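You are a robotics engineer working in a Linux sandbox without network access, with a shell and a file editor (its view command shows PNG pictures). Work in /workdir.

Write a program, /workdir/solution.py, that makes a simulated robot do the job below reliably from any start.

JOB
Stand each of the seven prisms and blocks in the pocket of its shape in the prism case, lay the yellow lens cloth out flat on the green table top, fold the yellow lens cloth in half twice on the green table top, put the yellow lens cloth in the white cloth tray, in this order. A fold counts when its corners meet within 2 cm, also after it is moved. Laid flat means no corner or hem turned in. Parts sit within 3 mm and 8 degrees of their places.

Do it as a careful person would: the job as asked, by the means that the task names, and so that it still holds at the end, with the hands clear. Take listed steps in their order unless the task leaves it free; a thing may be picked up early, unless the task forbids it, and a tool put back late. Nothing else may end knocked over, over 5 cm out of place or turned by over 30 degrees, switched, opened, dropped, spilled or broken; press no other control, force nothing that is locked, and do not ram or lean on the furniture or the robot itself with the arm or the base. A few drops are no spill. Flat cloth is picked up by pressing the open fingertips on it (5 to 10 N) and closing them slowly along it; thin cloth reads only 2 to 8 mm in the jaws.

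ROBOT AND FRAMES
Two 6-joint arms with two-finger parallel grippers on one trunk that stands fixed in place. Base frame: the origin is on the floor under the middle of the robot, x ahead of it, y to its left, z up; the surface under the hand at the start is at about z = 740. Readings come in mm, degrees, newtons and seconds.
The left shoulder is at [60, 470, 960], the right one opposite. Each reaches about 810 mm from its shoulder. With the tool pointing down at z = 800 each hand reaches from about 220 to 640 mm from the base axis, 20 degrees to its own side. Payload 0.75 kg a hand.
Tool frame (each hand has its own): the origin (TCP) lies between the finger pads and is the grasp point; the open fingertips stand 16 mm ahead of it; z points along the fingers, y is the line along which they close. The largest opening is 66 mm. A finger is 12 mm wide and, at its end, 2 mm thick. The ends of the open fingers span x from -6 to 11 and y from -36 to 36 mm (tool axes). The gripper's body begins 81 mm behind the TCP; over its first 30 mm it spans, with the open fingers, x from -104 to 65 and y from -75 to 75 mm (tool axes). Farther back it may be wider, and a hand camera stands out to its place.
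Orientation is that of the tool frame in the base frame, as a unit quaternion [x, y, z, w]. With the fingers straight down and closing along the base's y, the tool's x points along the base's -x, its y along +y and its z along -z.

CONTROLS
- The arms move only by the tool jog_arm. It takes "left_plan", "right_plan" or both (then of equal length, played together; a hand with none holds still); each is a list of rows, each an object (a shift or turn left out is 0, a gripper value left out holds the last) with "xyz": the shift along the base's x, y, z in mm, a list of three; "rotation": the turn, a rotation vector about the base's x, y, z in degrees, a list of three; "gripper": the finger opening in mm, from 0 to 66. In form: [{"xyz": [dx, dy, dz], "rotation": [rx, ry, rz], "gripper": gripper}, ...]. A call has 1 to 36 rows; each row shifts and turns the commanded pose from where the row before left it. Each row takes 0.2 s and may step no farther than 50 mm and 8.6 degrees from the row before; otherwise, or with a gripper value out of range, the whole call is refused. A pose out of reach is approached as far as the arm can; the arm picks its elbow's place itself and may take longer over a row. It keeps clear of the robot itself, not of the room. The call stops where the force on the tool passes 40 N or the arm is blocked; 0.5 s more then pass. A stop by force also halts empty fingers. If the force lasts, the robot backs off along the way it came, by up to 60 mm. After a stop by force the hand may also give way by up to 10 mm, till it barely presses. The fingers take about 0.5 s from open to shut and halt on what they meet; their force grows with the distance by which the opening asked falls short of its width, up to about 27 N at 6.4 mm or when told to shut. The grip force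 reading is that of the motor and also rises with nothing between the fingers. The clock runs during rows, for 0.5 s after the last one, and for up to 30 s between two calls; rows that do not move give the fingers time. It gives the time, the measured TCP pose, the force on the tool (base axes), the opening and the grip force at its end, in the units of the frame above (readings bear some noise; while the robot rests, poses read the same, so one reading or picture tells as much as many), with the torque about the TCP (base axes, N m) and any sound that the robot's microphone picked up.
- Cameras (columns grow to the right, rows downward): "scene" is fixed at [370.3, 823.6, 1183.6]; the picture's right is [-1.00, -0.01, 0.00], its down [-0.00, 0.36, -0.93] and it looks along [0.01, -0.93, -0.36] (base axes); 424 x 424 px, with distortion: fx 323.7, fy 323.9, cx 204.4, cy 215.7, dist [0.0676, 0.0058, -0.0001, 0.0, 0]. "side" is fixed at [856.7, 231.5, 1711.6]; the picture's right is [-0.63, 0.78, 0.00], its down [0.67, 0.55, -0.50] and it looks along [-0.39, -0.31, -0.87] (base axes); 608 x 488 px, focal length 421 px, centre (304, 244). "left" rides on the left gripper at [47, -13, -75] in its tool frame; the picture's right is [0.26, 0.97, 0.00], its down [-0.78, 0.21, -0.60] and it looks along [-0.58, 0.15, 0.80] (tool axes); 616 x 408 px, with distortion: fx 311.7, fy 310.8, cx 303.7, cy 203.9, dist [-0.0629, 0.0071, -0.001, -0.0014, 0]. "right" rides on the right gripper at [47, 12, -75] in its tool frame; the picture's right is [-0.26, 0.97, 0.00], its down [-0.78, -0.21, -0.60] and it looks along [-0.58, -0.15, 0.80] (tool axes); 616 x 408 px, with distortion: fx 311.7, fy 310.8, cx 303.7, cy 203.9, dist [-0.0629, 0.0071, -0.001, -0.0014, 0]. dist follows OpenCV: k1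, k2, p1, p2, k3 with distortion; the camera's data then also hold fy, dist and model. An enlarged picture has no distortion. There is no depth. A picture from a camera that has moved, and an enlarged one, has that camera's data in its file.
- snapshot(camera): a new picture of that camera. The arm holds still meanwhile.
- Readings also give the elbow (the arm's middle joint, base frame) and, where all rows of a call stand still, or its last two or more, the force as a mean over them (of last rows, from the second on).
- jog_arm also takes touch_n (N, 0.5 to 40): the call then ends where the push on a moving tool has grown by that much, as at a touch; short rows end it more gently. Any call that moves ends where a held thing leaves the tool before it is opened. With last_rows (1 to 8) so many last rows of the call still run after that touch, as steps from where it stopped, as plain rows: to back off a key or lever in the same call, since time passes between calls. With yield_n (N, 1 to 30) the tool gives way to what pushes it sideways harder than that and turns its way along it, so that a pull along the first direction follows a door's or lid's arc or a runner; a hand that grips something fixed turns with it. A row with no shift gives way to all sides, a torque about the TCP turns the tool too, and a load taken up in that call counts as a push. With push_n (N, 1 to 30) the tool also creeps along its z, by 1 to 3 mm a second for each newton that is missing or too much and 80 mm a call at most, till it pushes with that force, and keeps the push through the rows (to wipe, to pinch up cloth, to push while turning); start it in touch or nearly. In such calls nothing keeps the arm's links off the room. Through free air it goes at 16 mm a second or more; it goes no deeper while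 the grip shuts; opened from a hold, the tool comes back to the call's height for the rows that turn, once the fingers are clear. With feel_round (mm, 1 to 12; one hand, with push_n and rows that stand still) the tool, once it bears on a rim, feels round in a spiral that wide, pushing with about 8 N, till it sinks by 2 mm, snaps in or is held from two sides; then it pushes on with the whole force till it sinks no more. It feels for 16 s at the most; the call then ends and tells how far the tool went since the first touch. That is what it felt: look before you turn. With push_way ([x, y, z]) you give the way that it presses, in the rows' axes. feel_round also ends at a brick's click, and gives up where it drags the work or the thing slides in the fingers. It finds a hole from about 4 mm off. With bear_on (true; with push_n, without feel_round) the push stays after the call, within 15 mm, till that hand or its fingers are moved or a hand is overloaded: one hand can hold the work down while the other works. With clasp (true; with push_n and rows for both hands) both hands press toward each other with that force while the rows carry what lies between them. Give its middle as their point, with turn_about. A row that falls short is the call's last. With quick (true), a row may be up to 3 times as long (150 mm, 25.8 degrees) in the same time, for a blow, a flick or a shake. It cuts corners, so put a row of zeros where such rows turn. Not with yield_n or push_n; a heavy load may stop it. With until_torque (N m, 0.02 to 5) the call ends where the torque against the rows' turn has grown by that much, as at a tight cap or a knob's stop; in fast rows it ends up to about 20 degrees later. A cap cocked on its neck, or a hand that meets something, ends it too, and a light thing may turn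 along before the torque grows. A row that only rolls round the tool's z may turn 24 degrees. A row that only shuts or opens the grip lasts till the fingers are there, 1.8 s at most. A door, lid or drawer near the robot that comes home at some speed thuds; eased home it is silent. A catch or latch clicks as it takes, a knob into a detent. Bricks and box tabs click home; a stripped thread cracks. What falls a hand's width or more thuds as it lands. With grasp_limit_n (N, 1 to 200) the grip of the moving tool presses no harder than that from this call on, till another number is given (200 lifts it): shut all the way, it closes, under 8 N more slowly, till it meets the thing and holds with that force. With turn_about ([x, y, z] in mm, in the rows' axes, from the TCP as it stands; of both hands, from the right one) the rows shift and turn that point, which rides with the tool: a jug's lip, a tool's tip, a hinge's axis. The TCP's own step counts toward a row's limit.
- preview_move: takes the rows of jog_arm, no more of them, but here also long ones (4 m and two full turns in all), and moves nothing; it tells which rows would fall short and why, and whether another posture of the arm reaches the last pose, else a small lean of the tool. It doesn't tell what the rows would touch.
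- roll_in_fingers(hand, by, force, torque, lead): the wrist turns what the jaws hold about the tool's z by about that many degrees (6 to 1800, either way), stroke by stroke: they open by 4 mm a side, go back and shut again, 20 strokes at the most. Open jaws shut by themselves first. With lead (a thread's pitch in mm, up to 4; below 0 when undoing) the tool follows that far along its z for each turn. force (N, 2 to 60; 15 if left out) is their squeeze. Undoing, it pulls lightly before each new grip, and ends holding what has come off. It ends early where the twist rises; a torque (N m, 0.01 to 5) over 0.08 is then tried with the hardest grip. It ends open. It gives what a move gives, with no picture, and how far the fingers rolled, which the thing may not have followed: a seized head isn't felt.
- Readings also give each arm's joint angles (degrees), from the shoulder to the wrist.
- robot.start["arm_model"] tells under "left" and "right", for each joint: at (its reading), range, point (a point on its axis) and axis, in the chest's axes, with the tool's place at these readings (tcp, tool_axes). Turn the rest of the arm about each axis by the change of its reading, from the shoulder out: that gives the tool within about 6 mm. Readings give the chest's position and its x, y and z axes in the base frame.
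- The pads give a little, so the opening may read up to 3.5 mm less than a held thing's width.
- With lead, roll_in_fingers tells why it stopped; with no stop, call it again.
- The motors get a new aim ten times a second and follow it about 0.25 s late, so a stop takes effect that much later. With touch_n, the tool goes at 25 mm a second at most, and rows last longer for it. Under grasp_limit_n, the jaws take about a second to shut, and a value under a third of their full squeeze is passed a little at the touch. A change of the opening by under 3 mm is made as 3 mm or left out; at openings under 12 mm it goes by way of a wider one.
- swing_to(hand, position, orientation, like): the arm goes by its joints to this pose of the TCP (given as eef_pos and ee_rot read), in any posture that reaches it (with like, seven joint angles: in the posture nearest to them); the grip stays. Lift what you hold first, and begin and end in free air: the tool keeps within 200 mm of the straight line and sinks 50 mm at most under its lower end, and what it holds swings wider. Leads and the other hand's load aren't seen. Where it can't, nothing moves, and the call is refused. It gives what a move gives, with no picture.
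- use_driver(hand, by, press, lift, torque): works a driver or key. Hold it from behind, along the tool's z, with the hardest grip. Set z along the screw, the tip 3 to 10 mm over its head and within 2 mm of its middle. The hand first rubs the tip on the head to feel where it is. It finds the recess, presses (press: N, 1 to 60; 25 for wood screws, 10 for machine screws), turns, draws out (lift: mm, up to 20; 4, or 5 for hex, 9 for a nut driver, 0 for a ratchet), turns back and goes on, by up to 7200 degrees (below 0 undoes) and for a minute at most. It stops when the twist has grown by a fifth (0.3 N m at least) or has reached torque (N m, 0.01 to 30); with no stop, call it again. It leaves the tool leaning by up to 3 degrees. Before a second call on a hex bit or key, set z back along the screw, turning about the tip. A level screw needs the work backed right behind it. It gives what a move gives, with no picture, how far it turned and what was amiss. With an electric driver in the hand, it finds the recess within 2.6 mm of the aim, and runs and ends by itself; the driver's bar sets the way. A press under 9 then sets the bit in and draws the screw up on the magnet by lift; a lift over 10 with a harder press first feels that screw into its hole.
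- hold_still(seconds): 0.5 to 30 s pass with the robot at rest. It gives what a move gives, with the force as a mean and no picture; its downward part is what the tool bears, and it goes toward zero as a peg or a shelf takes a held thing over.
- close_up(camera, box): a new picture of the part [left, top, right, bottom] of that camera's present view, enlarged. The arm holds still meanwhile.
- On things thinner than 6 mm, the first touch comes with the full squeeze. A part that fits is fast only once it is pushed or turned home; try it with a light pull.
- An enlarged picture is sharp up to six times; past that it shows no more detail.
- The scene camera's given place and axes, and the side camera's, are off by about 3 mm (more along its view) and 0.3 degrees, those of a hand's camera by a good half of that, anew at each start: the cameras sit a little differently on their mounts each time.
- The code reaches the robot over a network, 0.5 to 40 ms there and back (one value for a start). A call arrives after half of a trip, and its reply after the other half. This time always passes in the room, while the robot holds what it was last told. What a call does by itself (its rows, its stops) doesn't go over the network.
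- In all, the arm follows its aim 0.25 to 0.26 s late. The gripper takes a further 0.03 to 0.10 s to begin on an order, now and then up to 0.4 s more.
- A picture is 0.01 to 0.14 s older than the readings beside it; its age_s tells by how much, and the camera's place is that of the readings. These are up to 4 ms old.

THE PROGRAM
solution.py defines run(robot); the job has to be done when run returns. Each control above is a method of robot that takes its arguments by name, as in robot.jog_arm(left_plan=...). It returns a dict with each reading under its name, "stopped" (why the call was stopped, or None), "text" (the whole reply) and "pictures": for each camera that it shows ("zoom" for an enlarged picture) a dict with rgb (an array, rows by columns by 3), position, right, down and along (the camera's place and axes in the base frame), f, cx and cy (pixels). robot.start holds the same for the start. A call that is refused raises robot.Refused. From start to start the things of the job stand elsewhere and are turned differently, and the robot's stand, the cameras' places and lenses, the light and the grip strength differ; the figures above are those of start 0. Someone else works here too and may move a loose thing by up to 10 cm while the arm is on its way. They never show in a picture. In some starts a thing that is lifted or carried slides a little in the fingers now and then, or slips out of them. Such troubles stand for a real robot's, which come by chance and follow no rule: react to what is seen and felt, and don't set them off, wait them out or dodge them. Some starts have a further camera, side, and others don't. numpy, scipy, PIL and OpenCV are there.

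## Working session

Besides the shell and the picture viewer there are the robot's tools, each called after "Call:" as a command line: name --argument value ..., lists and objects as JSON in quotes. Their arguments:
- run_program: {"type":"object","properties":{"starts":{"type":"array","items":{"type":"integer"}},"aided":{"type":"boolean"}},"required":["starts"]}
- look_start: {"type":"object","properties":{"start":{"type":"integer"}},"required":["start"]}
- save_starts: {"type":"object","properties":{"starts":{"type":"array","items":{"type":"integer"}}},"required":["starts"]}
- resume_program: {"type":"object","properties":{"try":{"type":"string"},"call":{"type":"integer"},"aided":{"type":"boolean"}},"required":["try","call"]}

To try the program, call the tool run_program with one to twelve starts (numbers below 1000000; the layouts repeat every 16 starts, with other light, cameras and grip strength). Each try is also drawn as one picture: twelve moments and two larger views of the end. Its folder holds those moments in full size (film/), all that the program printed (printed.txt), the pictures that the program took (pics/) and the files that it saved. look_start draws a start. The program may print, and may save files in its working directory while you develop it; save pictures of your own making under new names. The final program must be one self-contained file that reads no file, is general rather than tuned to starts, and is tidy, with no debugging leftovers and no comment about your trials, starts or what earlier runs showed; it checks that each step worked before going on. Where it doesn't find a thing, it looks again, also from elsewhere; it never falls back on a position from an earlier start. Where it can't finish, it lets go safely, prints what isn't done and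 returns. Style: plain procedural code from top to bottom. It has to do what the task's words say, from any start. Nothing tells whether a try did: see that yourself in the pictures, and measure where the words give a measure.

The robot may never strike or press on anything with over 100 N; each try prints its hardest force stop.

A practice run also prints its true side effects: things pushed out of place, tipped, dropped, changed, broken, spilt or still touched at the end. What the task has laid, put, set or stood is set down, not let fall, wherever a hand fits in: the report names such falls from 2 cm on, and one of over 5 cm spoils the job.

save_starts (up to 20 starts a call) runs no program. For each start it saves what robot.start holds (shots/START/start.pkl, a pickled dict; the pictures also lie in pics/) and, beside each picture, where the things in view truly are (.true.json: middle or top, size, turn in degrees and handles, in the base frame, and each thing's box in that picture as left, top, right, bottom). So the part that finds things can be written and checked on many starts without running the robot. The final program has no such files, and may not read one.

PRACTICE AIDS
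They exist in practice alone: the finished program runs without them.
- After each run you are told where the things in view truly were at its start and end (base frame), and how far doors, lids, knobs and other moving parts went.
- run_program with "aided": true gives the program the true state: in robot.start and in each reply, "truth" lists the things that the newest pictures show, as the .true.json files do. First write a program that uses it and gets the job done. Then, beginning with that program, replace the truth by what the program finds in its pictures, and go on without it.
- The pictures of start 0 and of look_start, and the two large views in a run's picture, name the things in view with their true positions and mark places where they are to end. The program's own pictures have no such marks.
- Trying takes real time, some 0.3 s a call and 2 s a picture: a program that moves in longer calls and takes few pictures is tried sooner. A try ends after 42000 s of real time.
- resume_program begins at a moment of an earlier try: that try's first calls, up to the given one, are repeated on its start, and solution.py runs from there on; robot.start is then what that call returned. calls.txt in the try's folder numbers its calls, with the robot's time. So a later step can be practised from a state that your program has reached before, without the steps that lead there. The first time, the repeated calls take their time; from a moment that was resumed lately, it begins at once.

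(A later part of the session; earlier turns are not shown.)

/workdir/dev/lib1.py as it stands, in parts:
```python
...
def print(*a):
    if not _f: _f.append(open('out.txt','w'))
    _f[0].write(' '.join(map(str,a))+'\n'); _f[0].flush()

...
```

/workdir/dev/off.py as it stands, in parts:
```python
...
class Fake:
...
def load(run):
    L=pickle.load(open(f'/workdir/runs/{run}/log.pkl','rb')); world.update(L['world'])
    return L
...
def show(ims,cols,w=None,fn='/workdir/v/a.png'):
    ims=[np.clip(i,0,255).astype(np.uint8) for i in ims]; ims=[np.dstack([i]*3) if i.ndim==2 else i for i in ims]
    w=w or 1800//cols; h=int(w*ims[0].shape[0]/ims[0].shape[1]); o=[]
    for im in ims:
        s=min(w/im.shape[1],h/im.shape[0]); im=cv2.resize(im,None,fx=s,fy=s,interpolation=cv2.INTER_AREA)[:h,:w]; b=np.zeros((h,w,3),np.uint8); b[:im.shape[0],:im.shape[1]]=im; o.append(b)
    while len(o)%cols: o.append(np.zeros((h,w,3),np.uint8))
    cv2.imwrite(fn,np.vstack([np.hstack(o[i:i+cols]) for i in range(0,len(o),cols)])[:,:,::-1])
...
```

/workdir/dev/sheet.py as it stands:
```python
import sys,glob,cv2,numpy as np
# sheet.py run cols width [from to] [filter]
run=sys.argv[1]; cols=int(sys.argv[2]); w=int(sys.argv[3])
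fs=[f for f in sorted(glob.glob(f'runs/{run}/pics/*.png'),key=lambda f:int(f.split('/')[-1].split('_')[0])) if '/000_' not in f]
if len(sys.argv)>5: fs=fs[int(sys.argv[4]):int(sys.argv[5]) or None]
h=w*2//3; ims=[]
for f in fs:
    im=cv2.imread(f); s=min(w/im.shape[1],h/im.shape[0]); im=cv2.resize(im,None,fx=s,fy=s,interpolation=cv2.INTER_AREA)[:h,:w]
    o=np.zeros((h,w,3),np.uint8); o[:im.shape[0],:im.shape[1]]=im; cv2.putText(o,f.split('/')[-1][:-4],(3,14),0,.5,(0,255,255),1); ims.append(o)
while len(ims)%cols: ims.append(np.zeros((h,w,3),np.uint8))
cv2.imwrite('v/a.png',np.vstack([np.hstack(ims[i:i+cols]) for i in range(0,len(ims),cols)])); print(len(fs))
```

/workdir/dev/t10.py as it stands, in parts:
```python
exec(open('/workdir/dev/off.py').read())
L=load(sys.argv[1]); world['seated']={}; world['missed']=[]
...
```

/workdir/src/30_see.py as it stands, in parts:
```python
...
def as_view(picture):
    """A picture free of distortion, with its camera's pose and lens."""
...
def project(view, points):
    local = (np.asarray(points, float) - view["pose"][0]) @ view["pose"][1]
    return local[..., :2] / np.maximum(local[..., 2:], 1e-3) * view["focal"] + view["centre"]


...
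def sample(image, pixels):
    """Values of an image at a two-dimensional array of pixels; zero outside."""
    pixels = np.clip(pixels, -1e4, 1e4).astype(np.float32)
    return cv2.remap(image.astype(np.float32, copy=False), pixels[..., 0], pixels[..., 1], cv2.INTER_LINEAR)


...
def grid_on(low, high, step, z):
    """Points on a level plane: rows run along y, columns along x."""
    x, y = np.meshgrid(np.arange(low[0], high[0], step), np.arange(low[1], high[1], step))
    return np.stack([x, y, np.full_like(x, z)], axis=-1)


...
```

View /workdir/start0/pics/000_side.png

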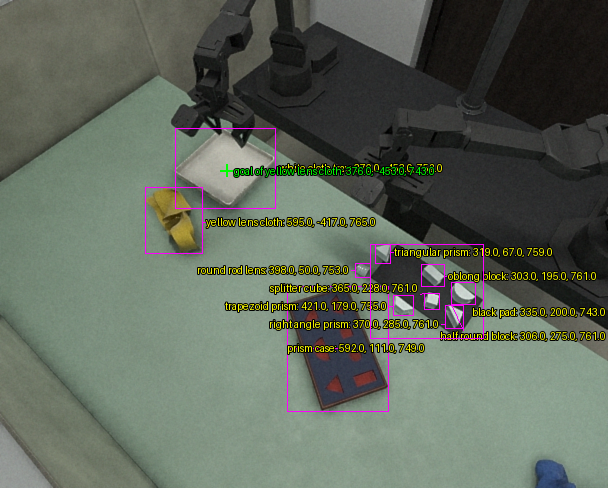

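View /workdir/start0/pics/000_scene.png

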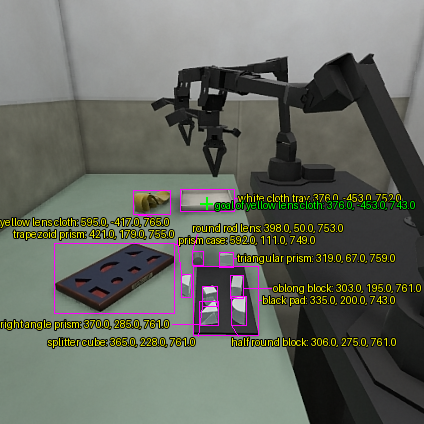

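```bash
cd /workdir; ls runs; cat dev/e4.py | head -50; python3 - <<'E'
import json
for t in json.load(open('/workdir/shots/1/pics/000_side.true.json'))['things']:
    if 'cloth' in t['name'] or 'case' in t['name'] or 'pad' in t['name']: print(t)
E
sed -n 60,171p src/40_case.py
```

```text
002_start0
003_start0
003_start14
003_start6
004_start1
005_start1
006_start1
006_start2
007_start0
007_start13
007_start14
007_start15
007_start5
007_start8
008_start1
008_start3
009_start3
010_start3
011_start1
012_start1
012_start6
013_start0
013_start14
013_start15
013_start3
014_start15
015_start14
016_start14
017_start14
017_start15
017_start16
017_start19
018_start1
018_start10
018_start14
018_start7
019_start14
def main(robot):
    wake_up(robot)
    v=look('scene'); c=find_case(v); log('scene case',c and (c[0],heading(c[1][:,0])))
    v=look('scene',apply(c,box_corners([0,0,0],CASE_HALF+15))); f=track_case(v,c,12); log('track',f and (f[0][0],heading(f[0][1][:,0]),f[2]))
    if f: c=(lifted(f[0][0],FOAM_Z),turn(2,heading(f[0][1][:,0])))
    world['case']=c
    park={h:joints_for(h,(world[h]['shoulder']+[300,0,60],pointing(0))) for h in HANDS}
    swing('right',park['right'],grip=66)
    for hand in HANDS:
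        out=heading(c[0]-world[hand]['shoulder']); far=max(0,np.linalg.norm((c[0]-world[hand]['shoulder'])[:2])-600)
        for k,(dist,tilt,az,roll) in enumerate([(300,20,0,0),(260,30,-70,-60),(330,10,0,-80),(260,50,-20,-10),(260,30,70,60),(330,10,0,80),(400,35,0,30),(230,20,0,0),(300,45,40,-40),(300,45,-40,50),(280,25,10,100),(280,25,-10,-100)]):
            d=-UP*np.cos(np.radians(tilt))+bearing(out+az)*np.sin(np.radians(tilt))
            q=viewpoint(hand,world['case'][0],dist+far*.8,d,(300,170),out+roll)
            if q is None: log(hand,k,'no view'); continue
            ok=swing(hand,q,grip=66)
            world['tag']='cal'
            v=look(hand,apply(world['case'],box_corners([0,0,0],CASE_HALF+(30 if k<2 else 5))))
            g=find_case(v) if k<2 else world['case']
            f=g and track_case(v,g,12)
            log(hand,k,ok,q.round(),'err',(world[hand]['q']-q),gap(tool(hand),tool_at(hand,q)),f and (f[2],np.array(gap(f[0],world['case']))))
            if f:
                note_sighting(v,f); t=_tm.time(); calibrate(['left'] if hand=='left' else ['left','right'])
        log(world[hand]['calibration'],world['case'][0],heading(world['case'][1][:,0]),np.array([s['misfit'] for s in world['sightings']]).round(1),_tm.time()-t)
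        if hand=='right': swing(hand,park[hand]); break
        pad=np.array(TRUTH['black pad']['centre'])+[25,0,12]
        world['tag']='survey'
        for tilt,az,roll,off in [(0,0,90,0),(0,0,-90,0),(30,0,0,0),(30,90,90,0),(30,-90,-90,0),(20,180,0,0)]:
            d=-UP*np.cos(np.radians(tilt))+bearing(az)*np.sin(np.radians(tilt))
            q=viewpoint(hand,pad,330,d,(300,180),roll)
            if q is None: log('no survey view',tilt,az); continue
            swing(hand,q); look(hand); look(hand,box_corners(pad,[80,150,15]))
        world['tag']='near'
        for n in OUTLINES:
            p=np.array(TRUTH[n]['centre'])
            for tilt,az in [(0,0),(35,50),(35,-70)]:
                d=-UP*np.cos(np.radians(tilt))+bearing(az)*np.sin(np.radians(tilt))
                q=viewpoint(hand,p,200,d,(300,130))
                if q is None: continue
                swing(hand,q); world['tag']='near '+n; look(hand,box_corners(p,[32,32,18]))
        # fine moves
        P=(lifted(world['case'][0],830)-[60,0,0],pointing(out,20)); q=joints_for(hand,P); swing(hand,q); rng=np.random.default_rng(0); E=[]
        for i in range(24):
            G=nudged(P,rng.normal(0,1,6)*[1.5,1.5,1.5,.4,.4,.6]*(1 if i%6 else 8)); move({hand:[G]},speed=15); E.append(gap(tool(hand),G)[0])
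        log('fine',np.array(E).round(1))
        swing(hand,joints_for(hand,(world[hand]['shoulder']+[250,150,80],pointing(30))))
def run(robot): dev_run(robot,main)
{'name': 'prism case', 'centre': [589.0, 359.0, 749.0], 'size': [254.0, 154.0, 19.0], 'yaw': -54.0, 'tilt': 0, 'foot_top_z': [740.0, 759.0], 'box': [255, 303, 373, 391]}
{'name': 'yellow lens cloth', 'centre': [562.0, -253.0, 755.0], 'corners': [[535.0, -383.0, 741.0], [619.0, -382.0, 741.0], [604.0, -168.0, 763.0], [556.0, -166.0, 753.0]], 'top_z': 793.0, 'own_corners': [[566.0, -176.0, 741.0], [595.0, -231.0, 742.0], [619.0, -382.0, 741.0], [512.0, -257.0, 745.0]], 'lies_open': 0.23, 'box': [143, 155, 201, 211]}
{'name': 'white cloth tray inside', 'top': [383.0, -244.0, 743.0], 'size': [200.0, 200.0], 'yaw': -106.0}
{'name': 'white cloth tray', 'centre': [383.0, -244.0, 752.0], 'size': [210.0, 210.0, 25.0], 'yaw': -106.0, 'tilt': 0, 'foot_top_z': [740.0, 765.0], 'box': [190, 118, 277, 191]}
{'name': 'black pad', 'centre': [335.0, 400.0, 743.0], 'size': [250.0, 125.0, 6.0], 'yaw': -90.0, 'tilt': 0, 'foot_top_z': [740.0, 746.0], 'box': [348, 246, 454, 345]}
    return (r > 1.45 * g) & (r > 1.4 * b) & (r > 35) & (g < 1.5 * b)


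def find_case(view):
    """A rough pose of the case in a picture, by matching its pattern on the foam's plane; None if absent."""
    step, half = 3.0, 50
    foam, red = foam_mask(view["rgb"]), red_mask(view["rgb"])
    if foam.sum() < 300:
        return None
    grid = grid_on((100, -700), (1100, 1100), step, FOAM_Z)
    pixels = project(view, grid)
    bright = sample(view["rgb"].mean(axis=2), pixels) > 70
    foam, red = sample(foam, pixels), sample(red, pixels)
    evidence = (foam - red - 0.5 * bright * (1 - foam) * (1 - red)).astype(np.float32)
    density = cv2.blur(foam, (31, 31)) * np.sqrt(cv2.blur(red, (61, 61)).clip(1e-4))
    row, column = np.clip(np.unravel_index(density.argmax(), density.shape), 95, np.array(density.shape) - 96)
    window, best = evidence[row - 95:row + 96, column - 95:column + 96], (0.0, None)
    for yaw in range(0, 360, 4):
        pattern = np.zeros((2 * half + 1, 2 * half + 1), np.float32)
        for outline, value in [(grown(FOAM, 18), -1), (FOAM, 1)] + [(pocket_outline(n), -3) for n in POCKETS]:
            corners = (outline @ turn(2, yaw)[:2, :2].T / step + half) * 16
            cv2.fillPoly(pattern, [corners.round().astype(np.int32)], value, shift=4)
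        _, score, _, (x, y) = cv2.minMaxLoc(cv2.matchTemplate(window, pattern, cv2.TM_CCORR))
        if score > best[0]:
            best = (score, (grid[row - 95 + y + half, column - 95 + x + half], turn(2, yaw)))
    return best[1] if best[0] > 1000 else None


def track_case(view, pose, reach, hidden, spread=(7.0,) * 6, pivot=(0.0, 0.0)):
    """Fit the case to the foam's edges, searching up to `reach` mm from `pose`; `spread` tells how far off that
    pose may be at the point `pivot`. Gives the pose, its information and the length of edge that agrees; or None."""
    outlines = [pocket_outline(name) for name in POCKETS] + [grown(FOAM, -0.2)[::-1]]
    points, tangents = (np.concatenate(part) for part in zip(*[along_outline(o, 2.0, 2.0) for o in outlines]))
    points, guess = points - lifted(pivot, 0.0), (apply(pose, lifted(pivot, 0.0)), pose[1])
    blueness = cv2.GaussianBlur(view["rgb"] @ np.float32([-0.36, -0.1, 1.0]), (0, 0), 0.7)
    foam, hidden, pose = foam_mask(view["rgb"]).astype(np.float32), hidden.astype(np.float32), guess
    span = max(reach * view["focal"] / np.linalg.norm(pose[0] - view["pose"][0]), 3.0)
    for span in np.r_[np.geomspace(span, 3.0, 1 + int(np.log2(span / 3.0) * 1.5)), 2.5]:
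        spots = apply(pose, points)
        pixels, normals = edge_normals(view, spots, tangents @ pose[1].T)
        offsets = np.arange(-span, span + 0.01, 0.5)
        line = pixels[:, None] + offsets[:, None] * normals[:, None]
        ahead = normals[:, None]
        outer, inner = sample(blueness, line + ahead), sample(blueness, line - ahead)
        usable = (sample(foam, line + 3 * ahead) > 0.5) & inside(view, line, 3.0) & (sample(hidden, line) < 0.01)
        misses, height = strongest_step((outer - inner) / (sample(blueness, line + 3 * ahead) + 10.0) * usable, offsets)
        seen = height > 0.15
        if seen.sum() < 12:
            return None
        slopes = edge_slopes(view, spots[seen], normals[seen], pose[0])
        back = np.r_[guess[0] - pose[0], to_rotvec(guess[1] @ pose[1].T)]
        step, information = robust_step(slopes, misses[seen] - slopes @ back, max(span / 5.0, 0.7),
                                        np.diag(np.array(spread) ** -2.0), -back)
        pose = nudged(pose, back + step)
    agree = (np.abs(misses[seen] - slopes @ (back + step)) < 0.9).sum()
    return ((apply(pose, -lifted(pivot, 0.0)), pose[1]), information, 2.0 * agree) if agree > 0.6 * seen.sum() else None


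# ---------------------------------------------------------------- calibration

def note_sighting(view, fit):
    """Keep the case's pose relative to a hand's camera, with how well it is known."""
    pose, information, _ = fit
    arm = np.cross(np.eye(3), pose[0] - view["pose"][0]).T * np.radians(1.0)
    lever = np.block([[np.eye(3), arm], [np.zeros((3, 3)), np.eye(3)]])
    spread = np.linalg.inv(information) * 1.0 + lever @ np.diag([0.4 ** 2] * 3 + [0.08 ** 2] * 3) @ lever.T
    world["sightings"].append({
        "hand": view["camera"], "q": view["q"], "load": gravity_load(view["camera"], view["q"]),
        "case": compose(inverse(view["pose"]), pose), "stay": world["stay"],
        "weight": np.linalg.inv(np.linalg.cholesky(spread))})


def calibrate(hands):
    """Fit the arms' calibrations so that all sightings show the case level on the table, in one place
    for each of its stays."""
    sightings = [s for s in world["sightings"] if s["hand"] in hands]
    stays, size = sorted({s["stay"] for s in sightings}), len(CALIBRATION_SPREAD)

    def seen_at(s, calibration):
        hand = s["hand"]
        camera = compose(tool_at(hand, s["q"], calibration, s["load"]), camera_mount(hand, calibration))
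        return compose(camera, s["case"])

    def misfit(s, calibration, place):
        position, R = seen_at(s, calibration)
        twist = R @ turn(2, -place[2])
        angles = np.degrees((twist - twist.T)[[2, 0, 1], [1, 2, 0]] / 2)
        return s["weight"] @ np.r_[position - lifted(place, FOAM_Z), angles]

    firsts = [seen_at(s, world[s["hand"]]["calibration"])
              for s in (next(s for s in sightings if s["stay"] == stay) for stay in stays)]
    x = np.concatenate([world[hand]["calibration"] for hand in hands]
                       + [[p[0], p[1], heading(R[:, 0])] for p, R in firsts])
    prior = np.r_[np.tile(CALIBRATION_SPREAD ** -2.0, len(hands)), np.zeros(3 * len(stays))]
    for _ in range(4):
        information, pull = np.diag(prior + 1e-6), -prior * x
        for s in sightings:
            own = np.r_[hands.index(s["hand"]) * size + np.arange(size),
                        len(hands) * size + 3 * stays.index(s["stay"]) + np.arange(3)]
            r = misfit(s, x[own[:size]], x[own[size:]])
            slopes = np.array([misfit(s, y[:size], y[size:]) - r for y in x[own] + 0.01 * np.eye(size + 3)]).T / 0.01
            s["misfit"] = np.linalg.norm(r)
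            trust = min(1.0, 5.0 / s["misfit"])
            information[np.ix_(own, own)] += trust * slopes.T @ slopes
            pull[own] -= trust * slopes.T @ r
        step = np.linalg.solve(information, pull)
        x = x + step
        if np.abs(step).max() < 0.3:
            break
    for i, hand in enumerate(hands):
        world[hand]["calibration"] = x[i * size:(i + 1) * size]
    world["case"] = (lifted(x[-3:], FOAM_Z), turn(2, x[-1]))
```

```bash
cd /workdir; cat > dev/map.py <<'E'
exec(open('/workdir/dev/off.py').read())
ims=[]
for n in range(16):
    st=Fake(n).start; v=as_view(st['pictures']['side'])
    g=grid_on((150,-650),(850,650),2.0,740.)
    im=sample(v['rgb'],project(v,g)).clip(0,255).astype(np.uint8)
    im=np.ascontiguousarray(im.transpose(1,0,2)[::-1,::-1])
    P=lambda x,y:(int((650-y)/2),int((850-x)/2))
    for r in (598,693):
        cv2.circle(im,P(60,470),r//2,(255,0,0),1); cv2.circle(im,P(60,-470),r//2,(0,0,255),1)
    cv2.putText(im,str(n),(5,25),0,.9,(255,255,0),2)
    ims.append(im)
show(ims,4,470)
E
python3 dev/map.py
```

```text
(no output)
```

View /workdir/v/a.png

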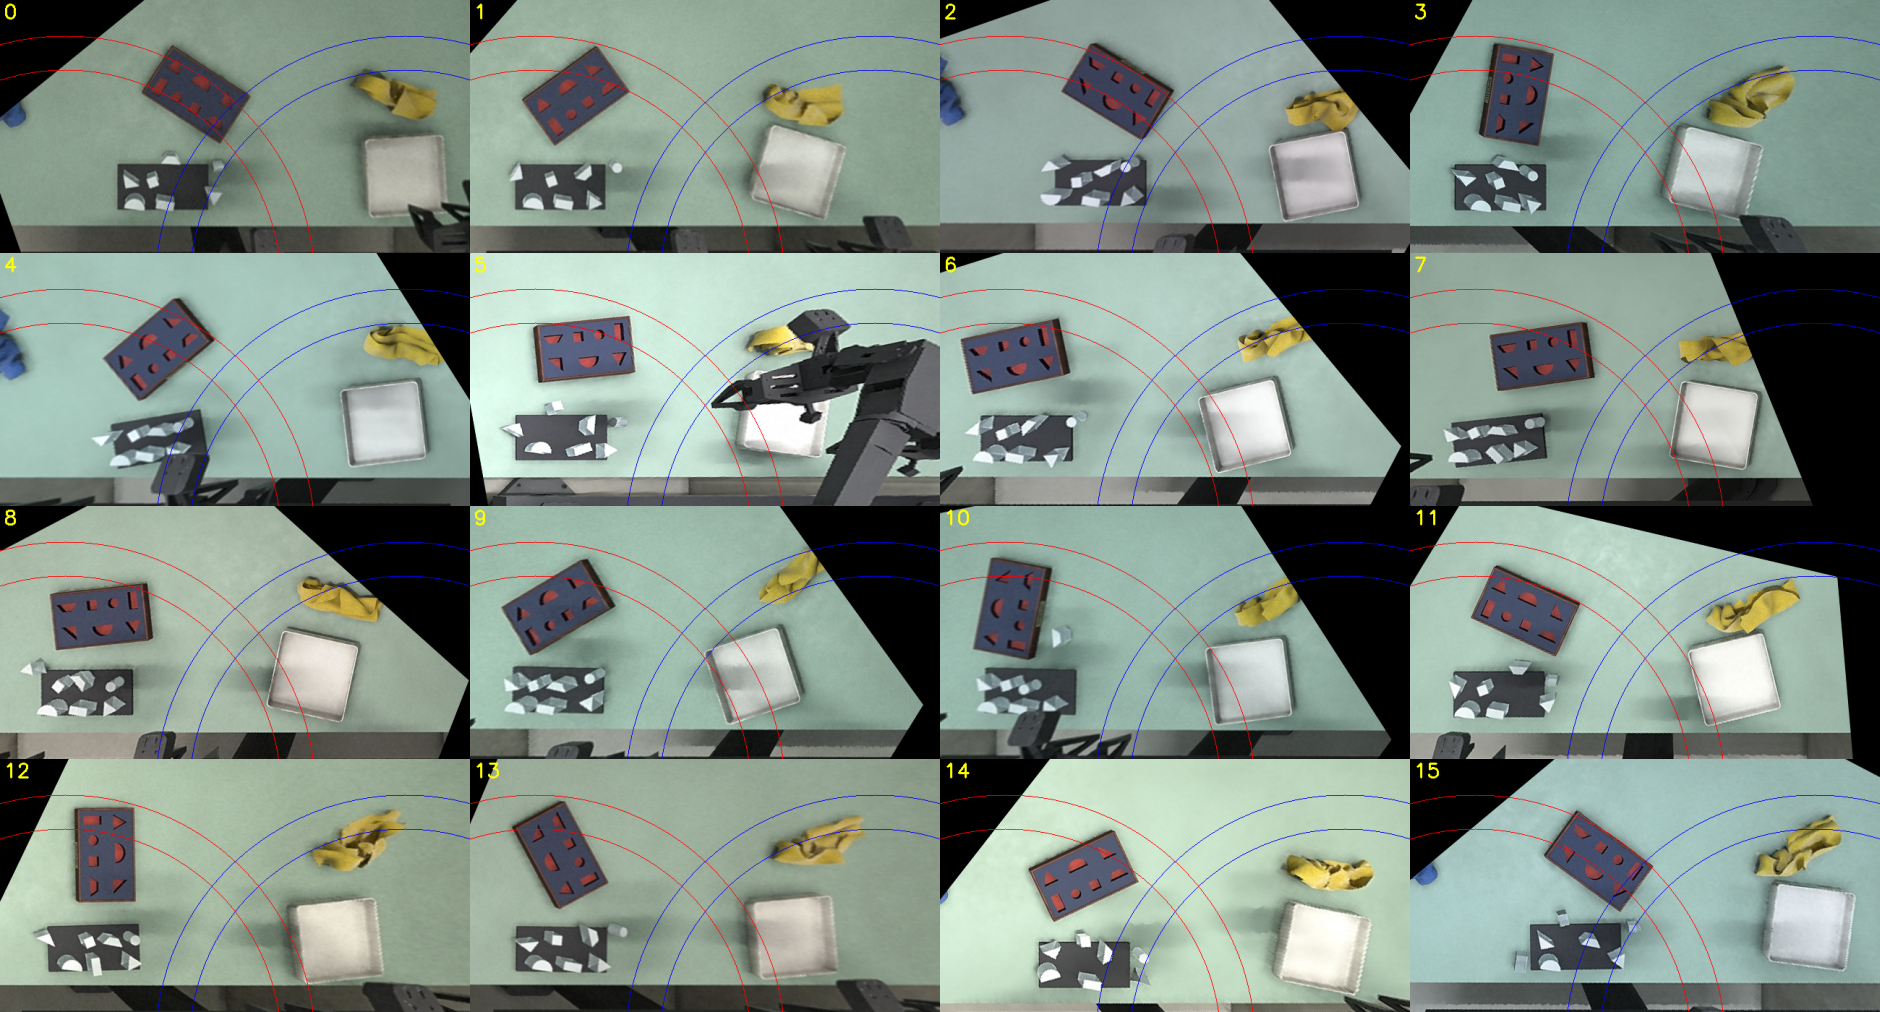

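```bash
cd /workdir; cat dev/e3.py dev/e2.py | head -60; ls runs/004_start1/pics | head -40; ls runs/005_start1/pics | head -40
```

```text
def run(robot):
    init(robot)
    rng=np.random.default_rng(1)
    def mv(d,rv=(0,0,0),n=1):
        jog(left_plan=[dict(xyz=(np.array(d)/n).tolist(),rotation=(np.array(rv)/n).tolist())]*n)
    for p,yaw,lean in (([330,400,830],-15,0),([560,330,830],-15,0),([600,150,830],-30,25)):
        go('left',p,down(yaw,lean))
        for ax in np.eye(3):
            for s in (1,-1):
                for i in range(8): mv(ax*s*2.5)
        robot.hold_still(seconds=3); mv([0,0,0])
        for i in range(20): mv(rng.normal(0,10,3),rng.normal(0,2,3),n=int(rng.integers(2,5)))
    save()
def run(robot):
    init(robot)
    tr=robot.start['truth']; t=thing(tr,'yellow lens cloth'); C=np.array(t['own_corners']); c=np.array(t['centre']); h='right'
    d=c-C[2]; d[2]=0; d/=np.linalg.norm(d); p=C[2]+d*22
    yaw=radial(h,p); r=np.linalg.norm((p-SH[h])[:2]); lean=max(0,(r-570)/2.8)
    R=down(yaw,lean)
    go(h,[p[0],p[1],860],R,g=50); snap(h)
    go(h,[p[0],p[1],785],R); go(h,[p[0],p[1],785],R); snap(h)
    r=go(h,[p[0],p[1],735],R,step=4,touch_n=5); print(r['text']); snap(h)
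    t0=time.time()
    r=jog(right_plan=[dict(gripper=g) for g in [50,50,50,45,40,35,30,25,20,15,10,5,0,0]],push_n=7); print(r['text'],time.time()-t0); snap(h)
    go(h,[p[0],p[1],850],R); snap(h)
    go(h,[p[0]-60,p[1]+50,1050],down(yaw,30)); zoomat('scene',[p[0],p[1],900],80)
    y0=c[1]+250
    t0=time.time()
    go2({h:([450,y0,1220],down(45,70)),'left':([330,y0+330,1000],down(-70,55))}); print(time.time()-t0)
    pic,tr=snap('left'); print(thing(tr,'yellow lens cloth'))
    zoomat('scene',[450,y0,1000],110); zoomat('side',[450,y0,1000],150)
    for yw in(0,90,):
        go(h,[450,y0,1220],Rot.from_euler('z',yw-30,degrees=True)*down(45,70)); snap('left')
    robot.hold_still(seconds=2); snap('left'); snap('right')
    save()
000_left.json
000_left.png
000_right.json
000_right.png
000_scene.json
000_scene.png
000_side.json
000_side.png
002_right.json
002_right.png
006_right.json
006_right.png
008_right.json
008_right.png
011_right.json
011_right.png
013_right.json
013_right.png
000_left.json
000_left.png
000_right.json
000_right.png
000_scene.json
000_scene.png
000_side.json
000_side.png
002_right.json
002_right.png
006_right.json
006_right.png
008_right.json
008_right.png
011_right.json
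011_right.png
013_right.json
013_right.png
015_zoom.json
015_zoom.png
018_left.json
018_left.png
019_zoom.json
019_zoom.png
020_zoom.json
020_zoom.png
022_left.json
022_left.png
025_left.json
025_left.png
027_left.json
027_left.png
028_right.json
028_right.png
```

```bash
cd /workdir; python3 dev/sheet.py 005_start1 4 460
```

```text
13
```

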